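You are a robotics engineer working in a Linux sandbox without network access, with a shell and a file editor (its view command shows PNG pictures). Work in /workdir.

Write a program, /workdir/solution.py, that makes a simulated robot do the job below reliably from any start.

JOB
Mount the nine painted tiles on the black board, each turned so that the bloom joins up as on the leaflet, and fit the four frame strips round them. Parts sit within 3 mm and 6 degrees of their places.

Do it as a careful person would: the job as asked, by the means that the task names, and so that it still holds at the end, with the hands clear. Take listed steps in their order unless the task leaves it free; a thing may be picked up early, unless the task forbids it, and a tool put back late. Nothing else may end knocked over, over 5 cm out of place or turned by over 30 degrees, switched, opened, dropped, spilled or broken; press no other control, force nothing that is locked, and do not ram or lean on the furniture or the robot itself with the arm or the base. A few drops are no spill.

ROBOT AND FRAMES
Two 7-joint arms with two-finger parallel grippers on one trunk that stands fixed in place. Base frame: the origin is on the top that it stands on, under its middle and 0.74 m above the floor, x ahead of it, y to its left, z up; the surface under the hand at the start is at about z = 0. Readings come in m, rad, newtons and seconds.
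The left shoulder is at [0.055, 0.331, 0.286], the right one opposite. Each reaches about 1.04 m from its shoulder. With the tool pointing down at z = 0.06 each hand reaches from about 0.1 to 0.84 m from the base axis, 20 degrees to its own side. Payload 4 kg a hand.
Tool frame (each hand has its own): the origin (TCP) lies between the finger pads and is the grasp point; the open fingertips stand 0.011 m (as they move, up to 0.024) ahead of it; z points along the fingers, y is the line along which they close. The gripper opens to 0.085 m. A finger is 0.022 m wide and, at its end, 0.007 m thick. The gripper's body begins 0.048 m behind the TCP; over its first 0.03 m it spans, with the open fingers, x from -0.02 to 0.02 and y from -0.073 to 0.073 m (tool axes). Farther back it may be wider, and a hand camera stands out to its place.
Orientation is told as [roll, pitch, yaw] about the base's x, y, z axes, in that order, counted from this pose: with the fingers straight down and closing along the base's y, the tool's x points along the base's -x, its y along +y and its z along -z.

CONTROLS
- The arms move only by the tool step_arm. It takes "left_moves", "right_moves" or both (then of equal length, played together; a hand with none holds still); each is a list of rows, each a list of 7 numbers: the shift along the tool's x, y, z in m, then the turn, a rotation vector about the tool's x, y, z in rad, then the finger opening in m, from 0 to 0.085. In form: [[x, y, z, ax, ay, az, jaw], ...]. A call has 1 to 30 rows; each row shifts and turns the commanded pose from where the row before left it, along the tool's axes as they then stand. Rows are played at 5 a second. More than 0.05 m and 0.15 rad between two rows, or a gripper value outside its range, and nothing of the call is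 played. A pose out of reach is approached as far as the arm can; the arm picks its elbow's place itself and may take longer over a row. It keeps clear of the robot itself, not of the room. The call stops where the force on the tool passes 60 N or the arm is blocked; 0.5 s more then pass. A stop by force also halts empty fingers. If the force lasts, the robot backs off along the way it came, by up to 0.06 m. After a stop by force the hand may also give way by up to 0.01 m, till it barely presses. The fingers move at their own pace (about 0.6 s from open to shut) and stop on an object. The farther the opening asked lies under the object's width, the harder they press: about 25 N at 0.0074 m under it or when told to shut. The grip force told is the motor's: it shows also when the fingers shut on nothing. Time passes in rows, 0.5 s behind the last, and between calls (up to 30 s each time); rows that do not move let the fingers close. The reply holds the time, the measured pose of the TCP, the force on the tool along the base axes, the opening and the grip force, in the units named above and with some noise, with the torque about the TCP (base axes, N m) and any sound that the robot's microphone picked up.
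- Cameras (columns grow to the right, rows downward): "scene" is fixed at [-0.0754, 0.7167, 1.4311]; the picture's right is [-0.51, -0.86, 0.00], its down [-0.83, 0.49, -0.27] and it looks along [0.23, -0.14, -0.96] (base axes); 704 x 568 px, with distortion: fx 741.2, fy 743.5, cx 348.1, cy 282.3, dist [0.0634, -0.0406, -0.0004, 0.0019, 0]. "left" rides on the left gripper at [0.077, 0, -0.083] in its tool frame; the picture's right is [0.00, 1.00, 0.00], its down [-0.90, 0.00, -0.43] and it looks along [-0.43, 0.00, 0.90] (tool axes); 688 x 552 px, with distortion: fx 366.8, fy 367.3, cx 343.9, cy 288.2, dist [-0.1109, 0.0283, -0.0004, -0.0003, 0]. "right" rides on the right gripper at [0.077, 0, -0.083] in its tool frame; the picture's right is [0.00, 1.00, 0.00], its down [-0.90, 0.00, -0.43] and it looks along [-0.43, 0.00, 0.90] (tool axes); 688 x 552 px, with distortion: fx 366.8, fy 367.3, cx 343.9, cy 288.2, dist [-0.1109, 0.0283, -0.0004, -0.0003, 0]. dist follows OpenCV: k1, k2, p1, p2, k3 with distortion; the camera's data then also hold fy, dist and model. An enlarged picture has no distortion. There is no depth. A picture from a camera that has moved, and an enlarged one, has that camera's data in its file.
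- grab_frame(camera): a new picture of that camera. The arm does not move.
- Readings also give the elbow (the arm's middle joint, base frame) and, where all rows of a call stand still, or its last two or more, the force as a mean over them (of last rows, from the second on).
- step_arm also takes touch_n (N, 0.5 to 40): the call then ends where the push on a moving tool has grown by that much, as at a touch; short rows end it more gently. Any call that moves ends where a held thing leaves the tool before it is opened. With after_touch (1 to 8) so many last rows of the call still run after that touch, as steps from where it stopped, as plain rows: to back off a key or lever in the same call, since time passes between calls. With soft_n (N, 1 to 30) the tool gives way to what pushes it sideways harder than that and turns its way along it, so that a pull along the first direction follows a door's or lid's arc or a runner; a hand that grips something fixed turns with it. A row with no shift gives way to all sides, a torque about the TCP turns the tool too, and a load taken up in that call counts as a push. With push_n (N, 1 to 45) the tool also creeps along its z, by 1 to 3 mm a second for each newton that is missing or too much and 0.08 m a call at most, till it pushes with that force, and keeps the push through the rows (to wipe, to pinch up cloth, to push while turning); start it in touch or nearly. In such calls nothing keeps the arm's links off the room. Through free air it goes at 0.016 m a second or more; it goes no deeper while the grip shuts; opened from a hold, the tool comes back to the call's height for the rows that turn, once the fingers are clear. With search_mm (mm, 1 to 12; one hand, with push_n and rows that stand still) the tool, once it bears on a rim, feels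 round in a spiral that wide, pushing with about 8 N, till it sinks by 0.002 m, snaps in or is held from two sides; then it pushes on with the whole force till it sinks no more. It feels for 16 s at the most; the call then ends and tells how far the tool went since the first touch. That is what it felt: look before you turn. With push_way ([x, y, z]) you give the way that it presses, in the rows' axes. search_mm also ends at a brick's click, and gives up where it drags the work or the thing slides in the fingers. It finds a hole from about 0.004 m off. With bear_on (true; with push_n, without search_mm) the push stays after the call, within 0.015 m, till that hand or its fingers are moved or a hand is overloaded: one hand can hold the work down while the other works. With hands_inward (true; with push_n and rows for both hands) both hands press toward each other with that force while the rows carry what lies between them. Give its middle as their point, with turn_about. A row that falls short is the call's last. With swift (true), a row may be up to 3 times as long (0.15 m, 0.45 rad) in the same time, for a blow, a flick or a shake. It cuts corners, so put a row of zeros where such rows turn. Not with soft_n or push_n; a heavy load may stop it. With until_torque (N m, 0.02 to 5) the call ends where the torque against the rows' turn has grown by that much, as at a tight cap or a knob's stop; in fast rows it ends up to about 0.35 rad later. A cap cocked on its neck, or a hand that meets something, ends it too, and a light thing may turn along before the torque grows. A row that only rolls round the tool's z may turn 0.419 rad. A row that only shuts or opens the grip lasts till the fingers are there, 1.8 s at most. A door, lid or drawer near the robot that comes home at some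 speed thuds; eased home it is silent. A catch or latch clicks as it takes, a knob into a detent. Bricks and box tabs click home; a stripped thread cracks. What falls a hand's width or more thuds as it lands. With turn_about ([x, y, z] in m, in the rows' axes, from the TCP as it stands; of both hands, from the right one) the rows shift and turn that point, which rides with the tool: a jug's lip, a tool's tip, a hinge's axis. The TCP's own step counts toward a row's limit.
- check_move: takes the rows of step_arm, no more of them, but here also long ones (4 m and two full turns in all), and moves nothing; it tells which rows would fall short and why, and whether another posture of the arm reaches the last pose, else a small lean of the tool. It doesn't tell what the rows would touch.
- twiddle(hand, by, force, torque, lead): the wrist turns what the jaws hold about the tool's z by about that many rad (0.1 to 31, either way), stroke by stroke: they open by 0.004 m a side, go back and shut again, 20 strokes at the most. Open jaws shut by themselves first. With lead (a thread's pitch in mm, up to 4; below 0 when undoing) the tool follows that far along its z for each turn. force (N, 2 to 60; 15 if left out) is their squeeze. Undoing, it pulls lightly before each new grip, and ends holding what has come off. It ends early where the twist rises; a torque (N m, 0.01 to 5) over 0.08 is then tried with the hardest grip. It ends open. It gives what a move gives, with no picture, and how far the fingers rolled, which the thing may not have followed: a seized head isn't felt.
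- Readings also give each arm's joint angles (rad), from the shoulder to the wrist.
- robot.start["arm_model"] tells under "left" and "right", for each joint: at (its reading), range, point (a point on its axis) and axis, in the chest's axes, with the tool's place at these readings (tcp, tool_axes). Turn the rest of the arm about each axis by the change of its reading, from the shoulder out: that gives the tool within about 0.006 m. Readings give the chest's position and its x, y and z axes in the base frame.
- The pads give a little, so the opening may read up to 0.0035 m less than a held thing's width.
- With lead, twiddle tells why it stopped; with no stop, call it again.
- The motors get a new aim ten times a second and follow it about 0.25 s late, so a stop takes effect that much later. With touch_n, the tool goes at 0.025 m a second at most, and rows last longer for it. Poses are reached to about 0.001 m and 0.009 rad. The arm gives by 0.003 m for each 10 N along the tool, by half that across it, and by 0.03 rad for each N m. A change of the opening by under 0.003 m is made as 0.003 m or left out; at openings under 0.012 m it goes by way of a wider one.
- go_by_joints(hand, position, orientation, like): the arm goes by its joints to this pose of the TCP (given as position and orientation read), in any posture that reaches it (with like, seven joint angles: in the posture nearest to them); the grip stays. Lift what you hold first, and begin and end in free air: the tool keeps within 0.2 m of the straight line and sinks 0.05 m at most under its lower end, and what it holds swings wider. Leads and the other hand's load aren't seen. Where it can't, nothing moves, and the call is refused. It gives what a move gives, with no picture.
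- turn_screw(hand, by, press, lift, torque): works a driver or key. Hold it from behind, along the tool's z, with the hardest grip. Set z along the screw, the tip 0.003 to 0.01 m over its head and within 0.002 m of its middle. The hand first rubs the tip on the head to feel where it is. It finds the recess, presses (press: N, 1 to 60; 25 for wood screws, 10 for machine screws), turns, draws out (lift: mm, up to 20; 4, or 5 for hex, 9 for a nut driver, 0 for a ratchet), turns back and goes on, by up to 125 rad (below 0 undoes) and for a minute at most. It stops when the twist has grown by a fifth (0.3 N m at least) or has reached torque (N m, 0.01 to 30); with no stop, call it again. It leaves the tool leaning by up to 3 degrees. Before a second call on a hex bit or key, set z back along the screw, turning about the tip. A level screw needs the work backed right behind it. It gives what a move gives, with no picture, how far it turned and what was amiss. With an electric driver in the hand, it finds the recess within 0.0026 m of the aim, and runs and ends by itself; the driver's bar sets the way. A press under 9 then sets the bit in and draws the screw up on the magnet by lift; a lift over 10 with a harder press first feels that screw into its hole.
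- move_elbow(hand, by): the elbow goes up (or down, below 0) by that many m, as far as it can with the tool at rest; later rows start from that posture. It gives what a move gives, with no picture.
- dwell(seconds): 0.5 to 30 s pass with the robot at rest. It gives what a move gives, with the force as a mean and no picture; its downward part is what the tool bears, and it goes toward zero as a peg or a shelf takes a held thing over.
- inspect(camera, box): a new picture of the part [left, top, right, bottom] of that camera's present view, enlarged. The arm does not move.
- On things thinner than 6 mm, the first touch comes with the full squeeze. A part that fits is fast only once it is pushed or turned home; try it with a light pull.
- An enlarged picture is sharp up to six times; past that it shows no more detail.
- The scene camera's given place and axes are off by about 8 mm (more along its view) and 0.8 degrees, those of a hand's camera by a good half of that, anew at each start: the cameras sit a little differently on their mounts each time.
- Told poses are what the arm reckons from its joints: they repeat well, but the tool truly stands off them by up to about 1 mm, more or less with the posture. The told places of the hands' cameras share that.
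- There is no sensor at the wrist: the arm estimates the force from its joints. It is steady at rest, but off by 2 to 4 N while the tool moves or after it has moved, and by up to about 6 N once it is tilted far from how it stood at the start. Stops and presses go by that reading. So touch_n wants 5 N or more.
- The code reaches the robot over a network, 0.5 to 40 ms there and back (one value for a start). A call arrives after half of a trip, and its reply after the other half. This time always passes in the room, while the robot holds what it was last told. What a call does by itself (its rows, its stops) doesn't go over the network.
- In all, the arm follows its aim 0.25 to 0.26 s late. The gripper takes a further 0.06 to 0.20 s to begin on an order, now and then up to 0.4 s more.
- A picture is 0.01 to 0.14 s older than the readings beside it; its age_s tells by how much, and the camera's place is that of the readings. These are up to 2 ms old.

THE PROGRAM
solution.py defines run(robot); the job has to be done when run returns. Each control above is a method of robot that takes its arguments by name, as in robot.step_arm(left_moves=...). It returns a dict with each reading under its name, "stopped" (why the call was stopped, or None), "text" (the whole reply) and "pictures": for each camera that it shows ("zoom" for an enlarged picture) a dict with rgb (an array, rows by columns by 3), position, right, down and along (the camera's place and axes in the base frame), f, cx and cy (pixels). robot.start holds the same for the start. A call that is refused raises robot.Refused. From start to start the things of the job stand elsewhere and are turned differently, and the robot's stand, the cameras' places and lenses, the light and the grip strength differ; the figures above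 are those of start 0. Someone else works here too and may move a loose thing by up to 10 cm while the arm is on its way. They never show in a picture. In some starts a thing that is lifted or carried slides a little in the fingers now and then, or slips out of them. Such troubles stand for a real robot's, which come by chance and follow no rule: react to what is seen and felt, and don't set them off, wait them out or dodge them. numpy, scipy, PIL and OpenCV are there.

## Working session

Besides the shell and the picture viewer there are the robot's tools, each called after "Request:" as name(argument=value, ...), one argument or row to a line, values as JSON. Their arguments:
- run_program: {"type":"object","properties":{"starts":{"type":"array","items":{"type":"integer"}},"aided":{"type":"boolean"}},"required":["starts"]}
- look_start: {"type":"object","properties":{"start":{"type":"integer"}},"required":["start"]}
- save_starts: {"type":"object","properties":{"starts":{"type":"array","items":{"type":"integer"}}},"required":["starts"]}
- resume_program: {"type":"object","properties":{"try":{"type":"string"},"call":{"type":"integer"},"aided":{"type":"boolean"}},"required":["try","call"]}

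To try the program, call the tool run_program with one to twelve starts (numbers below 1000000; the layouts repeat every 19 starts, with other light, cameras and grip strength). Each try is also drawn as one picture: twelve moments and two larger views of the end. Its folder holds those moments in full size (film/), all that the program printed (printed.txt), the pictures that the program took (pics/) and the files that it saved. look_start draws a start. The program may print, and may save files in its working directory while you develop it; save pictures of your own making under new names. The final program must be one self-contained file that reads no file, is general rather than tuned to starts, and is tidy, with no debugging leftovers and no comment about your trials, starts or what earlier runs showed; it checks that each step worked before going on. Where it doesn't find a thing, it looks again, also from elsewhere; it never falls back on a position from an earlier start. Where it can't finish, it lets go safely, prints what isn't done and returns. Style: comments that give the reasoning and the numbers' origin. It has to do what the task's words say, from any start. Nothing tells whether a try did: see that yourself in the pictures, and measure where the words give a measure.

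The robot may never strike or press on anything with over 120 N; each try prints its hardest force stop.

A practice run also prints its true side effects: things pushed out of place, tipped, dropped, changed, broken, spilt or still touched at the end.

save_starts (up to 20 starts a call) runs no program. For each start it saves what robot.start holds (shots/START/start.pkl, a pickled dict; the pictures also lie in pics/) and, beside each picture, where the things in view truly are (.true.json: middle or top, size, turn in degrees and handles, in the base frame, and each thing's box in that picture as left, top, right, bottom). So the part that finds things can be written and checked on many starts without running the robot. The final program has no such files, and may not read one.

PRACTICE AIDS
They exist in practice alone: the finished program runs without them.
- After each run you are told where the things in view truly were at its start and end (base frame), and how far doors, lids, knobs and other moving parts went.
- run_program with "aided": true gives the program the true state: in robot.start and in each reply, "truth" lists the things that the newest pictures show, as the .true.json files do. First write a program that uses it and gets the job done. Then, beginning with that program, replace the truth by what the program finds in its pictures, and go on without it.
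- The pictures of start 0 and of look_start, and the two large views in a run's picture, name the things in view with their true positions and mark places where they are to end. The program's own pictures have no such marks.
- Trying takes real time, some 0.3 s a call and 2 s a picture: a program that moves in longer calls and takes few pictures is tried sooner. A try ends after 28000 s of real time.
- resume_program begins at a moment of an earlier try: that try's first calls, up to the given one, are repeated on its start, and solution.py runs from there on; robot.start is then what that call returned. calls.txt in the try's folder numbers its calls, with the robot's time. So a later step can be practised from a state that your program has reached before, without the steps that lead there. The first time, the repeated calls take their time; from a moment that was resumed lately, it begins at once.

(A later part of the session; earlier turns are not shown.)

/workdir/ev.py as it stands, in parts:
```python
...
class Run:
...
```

```bash
cd /workdir; grep -h -E "UNWIND|FEEL|touch" runs/020_*/dev.txt | cut -c1-140 | head -20; echo; awk '/PLAN strip/{f=1} f' runs/020_start224/dev.txt | grep -v -E "SEAT (gr|ye|or|te|re|bl|pu|pi|wh)|track (gr|ye|or|te|re|bl|pu|pi|wh)"| cut -c1-175 | head -75
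```

```text
[5 pNone 4s] UNWIND left True [-0.97  0.31 -0.03  1.41  0.01  1.42  2.79]
[276 p61 311s]   lower -0.4 0.8 0.3|3 -2 -1 > 0.5 -0.4 4.2|3 -4 -3 touch
[540 p111 522s]   lower 0.2 0.2 0.2|3 4 4 > -0.0 0.2 16.7|3 2 4 touch
[542 p112 527s]   FEEL stopped in row 2 (right hand): it sank and bears again, or is held from two sides; the commanded pose is now the meas
[172 p41 249s]   lower 0.0 -0.2 -0.1|-1 -3 1 > -0.1 -0.3 4.6|-1 -3 1 touch
[174 p42 263s]   FEEL None
[321 p68 352s]   lower 0.4 0.2 -0.3|-1 0 5 > 1.3 -0.1 4.0|-1 -2 4 touch
[499 p103 467s]   lower -0.1 0.3 0.2|0 1 -4 > -0.1 0.6 17.5|0 1 -4 touch
[501 p104 482s]   FEEL None
[515 p106 488s]   lower -0.0 0.5 -0.1|1 -5 -1 > -0.0 0.3 15.1|1 -4 -1 touch
[517 p107 502s]   FEEL None
[531 p109 508s]   lower -0.0 -0.3 0.1|3 1 -2 > 0.2 0.3 13.7|3 1 0 touch
[533 p110 521s]   FEEL None
[351 p74 372s]   lower -0.1 -0.1 0.5|1 -1 1 > -0.6 -0.4 2.1|1 -1 3 touch

[402 p85 404s] PLAN strip1 True left (0.0 0.0 24.5 | 0.0 -0.0 0.0) 0.036 3 (378.0 -170.6 24.0 | -179.5 -0.0 0.0) lift [0. 0.]
[408 p86 408s]   track strip1 True (414.6 -227.7 11.0 | -6.3 -0.0 0.0) true(415 -227 11 | -6 t0) [113, 32]/[138, 32]
[408 p86 408s]   track strip2 True (367.2 -314.8 11.0 | -177.6 -0.0 0.0) true(368 -314 11 | -177 t0) [99, 32]/[99, 32]
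[413 p86 409s]   lower -0.1 0.4 -0.1|-2 2 -3 > -0.5 0.2 -0.8|-2 2 -3 
[416 p87 411s]   inhand (414.4 -228.1 59.4 | -6.3 0.5 -0.2) true(415 -228 58 | -6 t0) g (-0.3 0.1 24.0 | -0.1 -0.3 0.0) [67, 32]/[67, 32]
[418 p88 415s]   inhand (377.6 -215.4 66.1 | -179.9 -0.4 0.3) true(379 -215 66 | -180 t1) g (-0.6 0.1 24.9 | -0.2 0.2 -0.0) [68, 32]/[68, 32]
[418 p88 415s]   board True (377.2 -57.4 0.0 | -89.5 -0.0 0.0) true(378 -58 18 | -89 t0) [18, 44]/[19, 51]
[424 p88 417s]   lower -0.3 0.3 -0.1|0 1 -2 > -0.2 -0.4 -0.9|0 1 -2 
[425 p89 418s]   inhand (378.0 -170.7 27.3 | -179.5 0.3 -0.1) true(379 -170 27 | -179 t0) g (-0.7 0.1 24.8 | -0.1 0.1 -0.0) [68, 32]/[68, 32]
[429 p90 420s]   board True (377.2 -57.4 0.0 | -89.5 -0.0 0.0) true(378 -58 18 | -89 t0) [73, 28]/[75, 52]
[429 p90 420s]   track strip1 True (378.0 -171.1 24.0 | -179.5 -0.0 0.0) true(379 -171 24 | -179 t0) [140, 32]/[140, 32]
[429 p90 420s]   SEAT strip1 True ['(0.2 0.6 0.0 | 0.0 -0.0 0.0)']
[430 p90 422s] PLAN strip2 True left (40.0 0.0 24.5 | 0.0 -0.0 0.0) 0.036 2 (264.2 -58.4 24.0 | 90.5 -0.0 0.0) lift [0. 0.]
[432 p91 423s]   track strip2 True (367.3 -314.4 11.0 | -177.6 -0.0 0.0) true(368 -314 11 | -177 t0) [99, 32]/[109, 32]
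[432 p91 424s]   track strip3 True (306.6 -374.4 11.0 | 173.8 -0.0 0.0) true(308 -374 11 | 174 t0) [70, 16]/[104, 16]
[437 p91 425s]   lower 0.4 0.2 0.5|3 0 4 > 0.3 0.3 0.1|3 0 2 
[440 p92 427s]   inhand (365.3 -314.6 56.9 | -177.6 0.1 0.0) true(368 -314 58 | -177 t0) g (37.7 0.0 26.1 | 0.2 -0.1 0.1) [64, 16]/[64, 16]
[442 p93 429s]   inhand (218.1 -58.9 67.7 | 90.8 -0.1 0.0) true(219 -60 69 | 91 t0) g (38.3 -0.1 25.6 | 0.2 -0.2 0.1) [62, 16]/[62, 16]
[442 p93 429s]   board True (377.0 -58.0 0.0 | -89.5 -0.0 0.0) true(378 -58 18 | -89 t0) [22, 41]/[22, 44]
[448 p93 432s]   lower -0.2 -0.0 0.1|-3 -3 1 > -0.2 0.5 0.2|-3 -3 0 
[449 p94 433s]   inhand (264.1 -58.2 27.4 | 90.4 0.2 -0.1) true(264 -59 28 | 91 t0) g (38.0 -0.0 25.6 | 0.1 -0.7 0.3) [61, 16]/[61, 16]
[453 p95 435s]   board True (377.3 -57.6 0.0 | -89.5 -0.0 0.0) true(378 -58 18 | -89 t0) [45, 41]/[48, 48]
[453 p95 435s]   track strip2 True (263.9 -59.4 24.0 | 90.6 -0.0 0.0) true(264 -59 24 | 91 t0) [111, 32]/[111, 32]
[453 p95 435s]   SEAT strip2 True ['(-0.8 0.5 0.0 | 0.1 -0.0 0.0)']
[456 p95 438s] PLAN strip3 True right (0.0 0.0 24.5 | 0.0 -0.0 0.0) 0.036 0 (490.3 -56.6 24.0 | -89.5 -0.0 0.0) lift [0. 0.]
[458 p96 440s]   track strip3 True (307.5 -372.9 11.0 | 173.9 -0.0 0.0) true(308 -374 11 | 174 t0) [111, 32]/[141, 32]
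[463 p96 442s]   lower -0.5 0.1 -0.3|2 3 2 > 0.5 0.0 -0.3|4 3 2 
[466 p97 444s]   inhand (307.3 -373.0 57.9 | 174.0 0.0 0.1) true(308 -374 58 | 174 t0) g (-0.2 -0.0 24.5 | 0.1 0.2 0.0) [70, 31]/[71, 32]
[468 p98 446s]   inhand (535.3 -56.1 68.3 | -89.5 -0.0 0.3) true(536 -57 69 | -90 t0) g (-0.1 -0.0 24.7 | 0.0 0.3 -0.0) [71, 28]/[71, 32]
[468 p98 446s]   board True (377.0 -56.0 0.0 | -89.4 -0.0 0.0) true(378 -58 18 | -89 t0) [18, 41]/[20, 56]
[474 p98 449s]   lower 0.4 0.5 -0.6|-2 -3 4 > -0.3 0.4 0.2|-2 -3 4 
[475 p99 450s]   inhand (489.8 -54.5 28.1 | -89.5 -0.1 0.2) true(490 -56 28 | -89 t0) g (-0.2 -0.0 24.7 | 0.0 0.3 -0.0) [70, 32]/[72, 32]
[479 p100 452s]   board True (377.2 -55.6 0.0 | -89.4 -0.0 0.0) true(378 -57 18 | -89 t0) [41, 20]/[41, 22]
[479 p100 452s]   track strip3 True (489.8 -53.9 24.0 | -89.5 -0.0 0.0) true(490 -56 24 | -89 t0) [122, 32]/[122, 32]
[479 p100 452s]   SEAT strip3 True ['(-0.4 -0.4 0.0 | -0.1 -0.0 0.0)']
[480 p100 453s] PLAN strip4 True right (-40.0 0.0 24.5 | 0.0 -0.0 0.0) 0.036 1 (376.0 57.4 24.0 | 0.6 -0.0 0.0) lift [0.   0.02]
[482 p101 455s]   track strip4 True (204.2 -493.8 11.0 | 174.4 -0.0 0.0) true(248 -499 11 | -6 t0) [92, 4]/[123, 32]
[487 p101 457s]   lower 0.2 -0.1 0.5|4 -2 2 > -0.5 0.3 -0.5|4 -2 2 
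[490 p102 459s]   inhand (210.4 -474.6 56.9 | 174.5 0.7 0.1) true(248 -479 59 | -5 t0) g (-33.8 0.0 25.4 | 0.2 -0.7 -0.0) [55, 0]/[77, 32]
[493 p103 464s]   inhand (369.3 103.1 69.4 | 0.6 -0.4 -0.2) true(337 101 67 | -179 t1) g (-28.2 -0.3 22.6 | 0.0 -0.1 0.0) [56, 3]/[78, 32]
[493 p103 464s]   board True (377.1 -56.0 0.0 | -89.4 -0.0 0.0) true(378 -57 18 | -89 t0) [1, 24]/[1, 24]
[499 p103 467s]   lower -0.1 0.3 0.2|0 1 -4 > -0.1 0.6 17.5|0 1 -4 touch
[500 p104 467s]   inhand (353.9 56.8 40.6 | 0.5 1.5 -0.1) true(344 56 46 | -179 t1) g (-7.0 0.0 29.4 | 0.1 -1.6 0.0) [69, 16]/[92, 32]
[501 p104 482s]   FEEL None
[503 p105 483s]   inhand (349.4 60.5 42.7 | 0.6 0.9 0.1) true(343 59 46 | -179 t0) g (-2.2 -0.0 25.8 | -0.1 -0.7 0.0) [67, 16]/[79, 32]
[509 p106 486s]   inhand (374.0 101.8 69.6 | 0.7 0.2 0.0) true(370 100 71 | -179 t1) g (-0.1 -0.1 24.3 | -0.1 -0.8 0.1) [66, 19]/[72, 32]
[509 p106 486s]   board True (377.4 -55.9 0.0 | -89.4 -0.0 0.0) true(378 -57 18 | -89 t0) [2, 22]/[2, 22]
[515 p106 488s]   lower -0.0 0.5 -0.1|1 -5 -1 > -0.0 0.3 15.1|1 -4 -1 touch
[516 p107 489s]   inhand (372.0 57.4 46.4 | 0.7 0.3 -0.2) true(372 56 46 | -179 t0) g (4.0 -0.2 22.3 | -0.1 -1.3 0.2) [64, 32]/[67, 32]
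[517 p107 502s]   FEEL None
[519 p108 503s]   inhand (371.9 60.9 46.3 | -0.6 0.2 -0.2) true(372 59 46 | 179 t0) g (4.0 -0.3 21.1 | -0.1 -1.3 0.2) [62, 32]/[64, 32]
[525 p109 506s]   inhand (375.4 101.7 68.0 | 0.8 0.5 -0.1) true(376 100 67 | -179 t0) g (4.3 -0.3 20.5 | -0.0 -1.6 0.3) [63, 32]/[65, 32]
[525 p109 506s]   board True (377.1 -55.8 0.0 | -89.4 -0.0 0.0) true(378 -57 18 | -89 t0) [0, 22]/[0, 22]
[531 p109 508s]   lower -0.0 -0.3 0.1|3 1 -2 > 0.2 0.3 13.7|3 1 0 touch
[532 p110 509s]   inhand (376.5 57.6 46.2 | 0.8 0.3 0.0) true(377 56 46 | -179 t0) g (3.9 -0.3 20.9 | -0.1 -1.9 0.3) [62, 32]/[65, 32]
[533 p110 521s]   FEEL None
[535 p111 522s]   inhand (374.8 61.4 46.5 | 0.3 0.4 0.2) true(375 60 46 | -180 t0) g (3.9 -0.3 19.6 | -0.2 -2.2 0.3) [62, 31]/[64, 32]
[539 p111 523s] TROUBLE in carry_out frame strip 4 would not go down into its place
[546 p112 529s]   inhand (206.5 -475.1 59.0 | 174.4 -0.1 0.0) true(207 -476 59 | -6 t0) g (3.6 -0.2 19.9 | -0.1 -1.9 0.3) [62, 32]/[64, 32]
[550 p112 530s] TROUBLE in settle the right arm did not arrive: it fell short
[551 p112 531s]   lower  > 1.1 -1.5 59.6|0 -7 -4 
[560 p113 535s] found strip4 (208.8 -481.7 11.3 | 0.1 -0.3 7.3) true(208 -485 11 | 0 t0)
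[563 p114 537s]   board True (376.9 -55.6 0.0 | -89.4 -0.0 0.0) true(378 -57 18 | -89 t0) [58, 31]/[58, 38]
[563 p114 538s]   track strip1 True (378.5 -168.9 24.0 | -179.4 -0.0 0.0) true(379 -171 24 | -179 t0) [75, 32]/[75, 32]
[563 p114 538s]   SEAT strip1 True ['(-0.4 0.2 0.0 | 0.0 -0.0 0.0)']
[563 p114 538s]   track strip2 True (264.3 -57.1 24.0 | 91.2 -0.0 0.0) true(265 -59 24 | 91 t0) [91, 32]/[94, 32]
[563 p114 538s]   SEAT strip2 True ['(-0.2 -0.4 0.0 | 0.6 -0.0 0.0)']
[563 p114 538s]   track strip3 True (489.8 -53.9 24.0 | -89.5 -0.0 0.0) true(490 -56 24 | -89 t0) [116, 32]/[116, 32]
[563 p114 538s]   SEAT strip3 True ['(-0.5 -0.1 0.0 | -0.1 -0.0 0.0)']
[564 p114 539s] PLAN strip4 True right (20.0 -0.0 24.5 | 180.0 -0.0 0.0) 0.036 1 (375.6 57.4 24.0 | 0.6 -0.0 0.0) lift [0. 0.]
[566 p115 541s]   track strip4 True (208.2 -483.2 11.0 | 0.1 -0.0 0.0) true(208 -485 11 | 0 t0) [118, 32]/[145, 32]
[567 p115 542s] PLAN strip4 True right (6.1 0.0 25.1 | 0.0 14.3 0.0) 0.036 1 (375.6 57.4 24.0 | 0.6 -0.0 0.0) lift [0. 0.]
[570 p116 544s]   track strip4 True (208.8 -483.3 11.0 | 0.0 -0.0 0.0) true(208 -485 11 | 0 t0) [111, 32]/[139, 32]
[575 p116 546s]   lower 0.1 -0.2 0.0|1 1 0 > -0.8 -0.2 -0.1|1 3 0 
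[578 p117 548s]   inhand (208.9 -483.4 57.1 | 0.1 -0.5 0.1) true(208 -485 58 | 0 t0) g (6.7 -0.1 25.6 | 0.0 14.9 -0.0) [76, 31]/[76, 32]
```

```bash
cd /workdir; awk '/PLAN strip/{f=1} f' runs/020_start221/dev.txt | grep -E "PLAN|TROUBLE in|found|inhand|strip2"| cut -c1-165 | head -32; python3 - <<'E'
from t9 import *
import re
r=Run('020_start221'); ps=[int(m[1]) for l in open(r.dir+'/dev.txt') if (m:=re.match(r'\[\d+ p(\d+).*(found|track) strip2',l))]; print(ps)
E
```

```text
[438 p93 456s] PLAN strip1 True left (0.0 0.0 24.5 | 0.0 -0.0 0.0) 0.030 0 (346.5 111.1 23.5 | -98.5 -0.0 0.0) lift [0. 0.]
[441 p94 459s]   track strip2 True (407.4 -125.9 11.0 | -3.8 -0.0 0.0) true(406 -124 11 | -4 t0) [61, 16]/[82, 16]
[449 p95 463s]   inhand (358.6 -37.0 57.7 | 0.1 0.2 -0.0) true(358 -36 58 | 0 t0) g (0.6 0.1 24.5 | 0.1 -0.3 0.0) [66, 32]/[80, 32]
[452 p96 468s]   inhand (390.4 104.1 69.0 | -98.6 -0.0 0.2) true(390 105 69 | -99 t0) g (0.5 0.2 24.5 | 0.1 -0.3 0.0) [56, 32]/[80, 32]
[459 p97 472s]   inhand (346.2 111.2 27.9 | -98.6 -0.2 0.2) true(346 112 28 | -99 t0) g (0.4 0.2 24.7 | 0.1 -0.2 0.1) [67, 32]/[81, 32]
[464 p98 475s] PLAN strip2 True left (0.0 0.0 24.5 | 0.0 -0.0 0.0) 0.036 3 (217.7 16.5 23.5 | 171.5 -0.0 0.0) lift [0. 0.]
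[467 p99 478s]   track strip2 True (406.7 -125.4 11.0 | -3.7 -0.0 0.0) true(406 -124 11 | -4 t0) [111, 32]/[133, 32]
[475 p100 482s]   inhand (406.8 -125.2 58.9 | -3.8 0.0 0.1) true(406 -124 59 | -4 t0) g (0.5 0.1 24.0 | -0.1 -0.1 0.0) [61, 32]/[76, 32]
[476 p100 484s] TROUBLE in carry_out the left arm did not arrive: stopped in row 20 (left hand): the held thing left the tool; the commanded pose is now the measured
[480 p101 486s] found strip2 (277.6 -66.4 36.4 | 134.0 5.4 8.1) true(280 -68 31 | 134 t94)
[492 p103 495s] PLAN strip3 True right (0.0 0.0 24.5 | 180.0 -0.0 0.0) 0.036 2 (123.0 144.8 23.5 | 81.5 -0.0 0.0) lift [0. 0.]
[505 p105 500s]   inhand (316.2 -231.6 58.8 | 148.1 -0.1 -0.2) true(315 -231 58 | 148 t0) g (-0.9 -0.4 23.9 | -180.0 -0.1 -0.0) [55, 32]/[55, 32]
[510 p106 503s]   inhand (91.0 147.3 67.9 | 82.0 -0.3 0.0) true(90 147 68 | 82 t0) g (-0.6 -0.4 24.2 | -180.0 -0.1 0.0) [55, 22]/[55, 32]
[517 p107 507s]   inhand (123.4 145.3 27.8 | 81.5 0.2 -0.4) true(122 145 28 | 82 t0) g (-0.7 -0.3 24.3 | 180.0 -0.0 -0.0) [56, 25]/[56, 32]
[522 p108 510s] PLAN strip4 True right (40.0 0.0 24.5 | 0.0 -0.0 0.0) 0.036 3 (218.4 17.4 23.5 | 171.5 -0.0 0.0) lift [ 0.  -0.1]
[524 p109 512s]   track strip2 True (278.8 -63.4 54.0 | 134.1 3.8 7.7) true(280 -68 31 | 134 t94) [0, 0]/[65, 16]
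[532 p110 516s]   inhand (349.1 -178.1 58.3 | 0.3 0.1 -0.3) true(347 -178 58 | 0 t0) g (39.7 0.4 24.4 | -0.0 -0.4 0.1) [49, 16]/[59, 16]
[534 p111 519s]   inhand (207.0 -25.1 58.9 | 171.8 -3.5 -0.0) true(212 -27 65 | 172 t3) g (35.8 0.7 30.0 | -0.3 3.0 0.2) [54, 16]/[63, 16]
[541 p112 522s]   inhand (222.6 17.0 46.5 | 171.6 1.5 0.5) true(223 16 47 | 172 t1) g (39.5 0.5 25.6 | -0.1 1.8 -0.0) [58, 16]/[62, 16]
[544 p113 528s]   inhand (222.0 16.8 31.8 | 171.9 -0.5 0.1) true(218 17 30 | 172 t0) g (44.5 0.3 21.8 | -0.1 2.9 0.1) [46, 16]/[56, 16]
[549 p114 530s] PLAN strip2 True right (0.0 0.0 24.5 | 0.0 -0.0 0.0) 0.036 1 (251.5 241.4 23.5 | -8.4 -0.0 0.0) lift [0. 0.]
[551 p115 532s]   track strip2 False (278.8 -63.4 54.0 | 134.1 3.8 7.7) true(289 -76 9 | 149 t90) [68, 0]/[136, 32]
[554 p116 534s] found strip2 (291.1 -76.2 11.0 | 148.9 -0.0 0.0) true(289 -76 9 | 149 t90)
[555 p116 534s] PLAN strip2 True right (0.0 0.0 24.5 | 0.0 -0.0 0.0) 0.036 1 (251.5 241.4 23.5 | -8.4 -0.0 0.0) lift [0. 0.]
[557 p117 535s]   track strip2 True (300.9 -81.2 23.0 | 148.9 1.4 -6.2) true(289 -76 9 | 149 t90) [20, 0]/[132, 32]
[558 p117 536s] PLAN strip2 True right (0.0 0.0 24.5 | 0.0 -0.0 0.0) 0.036 1 (251.5 241.4 23.5 | -8.4 -0.0 0.0) lift [0. 0.]
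[560 p118 537s]   track strip2 True (300.1 -81.8 25.5 | 148.8 1.7 -8.3) true(289 -76 9 | 149 t90) [82, 0]/[145, 32]
[567 p118 539s] TROUBLE in carry_out the jaws did not close on frame strip 2
[571 p119 541s] found strip2 (291.6 -76.6 11.0 | 148.9 -0.0 0.0) true(289 -76 9 | 149 t90)
[575 p120 546s] PLAN strip2 True right (0.0 0.0 24.5 | 180.0 -0.0 0.0) 0.036 1 (252.1 240.6 23.5 | -8.4 -0.0 0.0) lift [0. 0.]
[577 p121 548s]   track strip2 True (280.8 -70.5 23.9 | -31.1 2.0 -6.0) true(289 -76 9 | 149 t90) [66, 0]/[132, 32]
[578 p121 549s] PLAN strip2 True right (0.0 0.0 24.5 | 180.0 -0.0 0.0) 0.036 1 (252.1 240.6 23.5 | -8.4 -0.0 0.0) lift [0. 0.]
[28, 94, 99, 101, 109, 115, 116, 117, 118, 119, 121, 122, 123, 124, 125, 127, 128, 129, 130, 131, 132, 134, 135, 136, 137, 138, 139, 140, 142, 143, 144, 145, 146, 147, 148, 149, 150, 151, 152]
```

```bash
cd /workdir; wc -l src/*.py; cat build.sh; cat src/a_head.py
```

```text
  137 src/a_head.py
  394 src/b_vision.py
  206 src/c_arm.py
  249 src/d_world.py
  173 src/e_plan.py
  349 src/f_job.py
   76 src/z_dev.py
 1584 total
#!/bin/bash
cd /workdir
{ for f in a_head b_vision c_arm d_world e_plan f_job; do cat src/$f.py; [ $f != f_job ] && printf '\n\n'; done; [ "$1" != final ] && cat src/z_dev.py; } > solution.py
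python3 -m py_compile solution.py && python3 -m pyflakes solution.py 2>/dev/null; wc -l solution.py
"""Mounts the nine bloom tiles on the black board and fits the four frame strips round them.

1. Both hands sweep the table with their cameras, find the board and the parts, and read the
   leaflet's view FROM ABOVE, which gives each tile's painting, place and turn.
2. A hand calibrates its camera on the board before it touches anything.
3. The tiles, then the strips, are moved one by one. Each move is planned clear of all that is
   known; the part is measured again before the grasp, in the fingers, and on the board.
   A part that is not found seated afterwards simply counts as loose again.

Lengths are in m and angles in rad. A pose is a 4 x 4 matrix in the base frame, or the six
numbers x, y, z, yaw, pitch, roll.
"""
import itertools
from dataclasses import dataclass

import cv2
import numpy as np
from scipy.spatial.transform import Rotation

QUARTER = np.pi / 2

# The kit, as measured with the hand cameras.
BOARD, BOARD_TOP = 0.244, 0.013
PITCH, PEG, PEG_TOP, PEG_CHAMFER = 0.066, 0.024, 0.0225, 0.0025
DOWEL_ALONG, DOWEL_OUT, DOWEL_RADIUS, DOWEL_TOP = 0.070, 0.113, 0.003, 0.035
TILE = np.array([0.052, 0.052, 0.020])
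STRIP = np.array([0.242, 0.018, 0.022])
HOLE_RADIUS = 0.0038
CELLS = [(column * PITCH, row * PITCH) for row in (1, 0, -1) for column in (-1, 0, 1)]

# The leaflet is an A3 card that leans back; its view FROM ABOVE is a square low on its right.
CARD_WIDTH, CARD_LENGTH, CARD_LEAN = 0.42, 0.30, np.radians(30)
PANEL, PANEL_HEIGHT, PANEL_RIGHT = 0.103, 0.060, 0.101

# The clock face of the kit next door lies on a rest and can overhang a strip.
DISC_RADIUS, DISC_BOTTOM, DISC_TOP, REST = 0.09, 0.045, 0.051, 0.075


# ---------------------------------------------------------------- geometry

def rigid(x=0.0, y=0.0, z=0.0, yaw=0.0, pitch=0.0, roll=0.0):
    (cy, cp, cr), (sy, sp, sr) = np.cos([yaw, pitch, roll]), np.sin([yaw, pitch, roll])
    return np.array([[cy * cp, cy * sp * sr - sy * cr, cy * sp * cr + sy * sr, x],
                     [sy * cp, sy * sp * sr + cy * cr, sy * sp * cr - cy * sr, y],
                     [-sp, cp * sr, cp * cr, z],
                     [0.0, 0.0, 0.0, 1.0]])


def numbers(pose):
    """The inverse of rigid()."""
    return np.r_[pose[:3, 3], np.arctan2(pose[1, 0], pose[0, 0]),
                 -np.arcsin(np.clip(pose[2, 0], -1, 1)), np.arctan2(pose[2, 1], pose[2, 2])]


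def inverse(pose):
    return np.linalg.inv(pose)


def apply(pose, points):
    return np.asarray(points) @ pose[:3, :3].T + pose[:3, 3]


def apart(a, b):
    """The distance and the angle between two poses."""
    cosine = (np.trace(a[:3, :3].T @ b[:3, :3]) - 1) / 2
    return np.linalg.norm(a[:3, 3] - b[:3, 3]), np.arccos(np.clip(cosine, -1, 1))


def nearest_turn(angle, to, period=2 * np.pi):
    """The angle plus as many periods as bring it closest to another."""
    return angle + period * np.round((to - angle) / period)


def corners(low, high):
    return np.array(list(itertools.product(*zip(low, high))))


def square(side, *heights):
    half = side / 2
    return np.array([(x, y, z) for x in (-half, half) for y in (-half, half) for z in heights])


def circle(radius, *heights, count=16):
    turns = np.linspace(0, 2 * np.pi, count, endpoint=False)
    return np.array([(radius * np.cos(t), radius * np.sin(t), z) for t in turns for z in heights])


def lattice(low, high, spacing):
    """Points that fill a box, its faces included."""
    axes = [np.linspace(a, b, int(np.ceil((b - a) / spacing)) + 1) for a, b in zip(low, high)]
    return np.stack(np.meshgrid(*axes), -1).reshape(-1, len(axes))


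# The board's frame lies on the table under its middle, x and y as right and up on the leaflet.
# A part's frame is at its middle: a tile's axes are the board's once it is mounted, and a
# strip's y points to its long side. Each solid below is the convex hull of its points.
SLAB = square(BOARD, 0, BOARD_TOP)
PEGS = [np.r_[square(PEG, BOARD_TOP, PEG_TOP - PEG_CHAMFER), square(PEG - 2 * PEG_CHAMFER, PEG_TOP)]
        + (x, y, 0) for x, y in CELLS]
DOWELS = [apply(rigid(yaw=k * QUARTER) @ rigid(x, DOWEL_OUT), circle(DOWEL_RADIUS, BOARD_TOP, DOWEL_TOP - 0.0005))
          for k in range(4) for x in (-DOWEL_ALONG, DOWEL_ALONG)]
TILE_BODY = corners(-TILE / 2, TILE / 2)
STRIP_BODY = np.array([(x - np.sign(x) * STRIP[1] * (y < 0), y, z) for x, y, z in corners(-STRIP / 2, STRIP / 2)])
HOLES = [circle(HOLE_RADIUS, STRIP[2] / 2) + (x, 0, 0) for x in (-DOWEL_ALONG, DOWEL_ALONG)]
TILE_PLACES = [rigid(x, y, BOARD_TOP + TILE[2] / 2) for x, y in CELLS]
STRIP_PLACES = [rigid(yaw=k * QUARTER) @ rigid(0, DOWEL_OUT, BOARD_TOP + STRIP[2] / 2) for k in range(4)]


# ---------------------------------------------------------------- the hand's shape

DOWN = np.diag([-1.0, 1.0, -1.0, 1.0])  # the tool's axes at orientation [0, 0, 0]
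OPEN = 0.085
MOUNT = rigid(0.077, 0, -0.083, QUARTER, 0, np.radians(-25.5))  # the camera's told place in the tool's frame
THIN_END = 0.006  # a finger is its bare pad only over this last length


def fingertip(opening):
    """How far the tips stand ahead of the TCP: they swing on 57 mm links, from 11 to 24.5 mm."""
    return np.sqrt(0.0571 ** 2 - (opening / 2 - 0.0055) ** 2) - 0.0325


def finger_boxes(opening):
    """Pad, backing and knuckle of both fingers: (low, high) in the tool frame."""
    y, tip = opening / 2, fingertip(opening)
    finger = [((-0.011, y, tip - 0.038), (0.011, y + 0.0065, tip)),
              ((-0.008, y, tip - 0.038), (0.008, y + 0.0135, tip - THIN_END)),
              ((-0.020, y, tip - 0.062), (0.020, y + 0.035, tip - 0.038))]
    return finger + [((a[0], -b[1], a[2]), (b[0], -a[1], b[2])) for a, b in finger]


WRIST_BOXES = [((-0.020, -0.074, -0.095), (0.020, 0.074, -0.048)),  # palm
               ((-0.040, -0.045, -0.350), (0.040, 0.045, -0.085)),  # body and wrist
               ((0.035, -0.018, -0.135), (0.100, 0.018, -0.083)),  # camera on its stalk
               ((0.035, -0.047, -0.180), (0.080, 0.047, -0.135)),  # housing behind the camera
               ((-0.060, -0.016, -0.130), (-0.035, 0.016, -0.088))]  # box opposite the camera
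```

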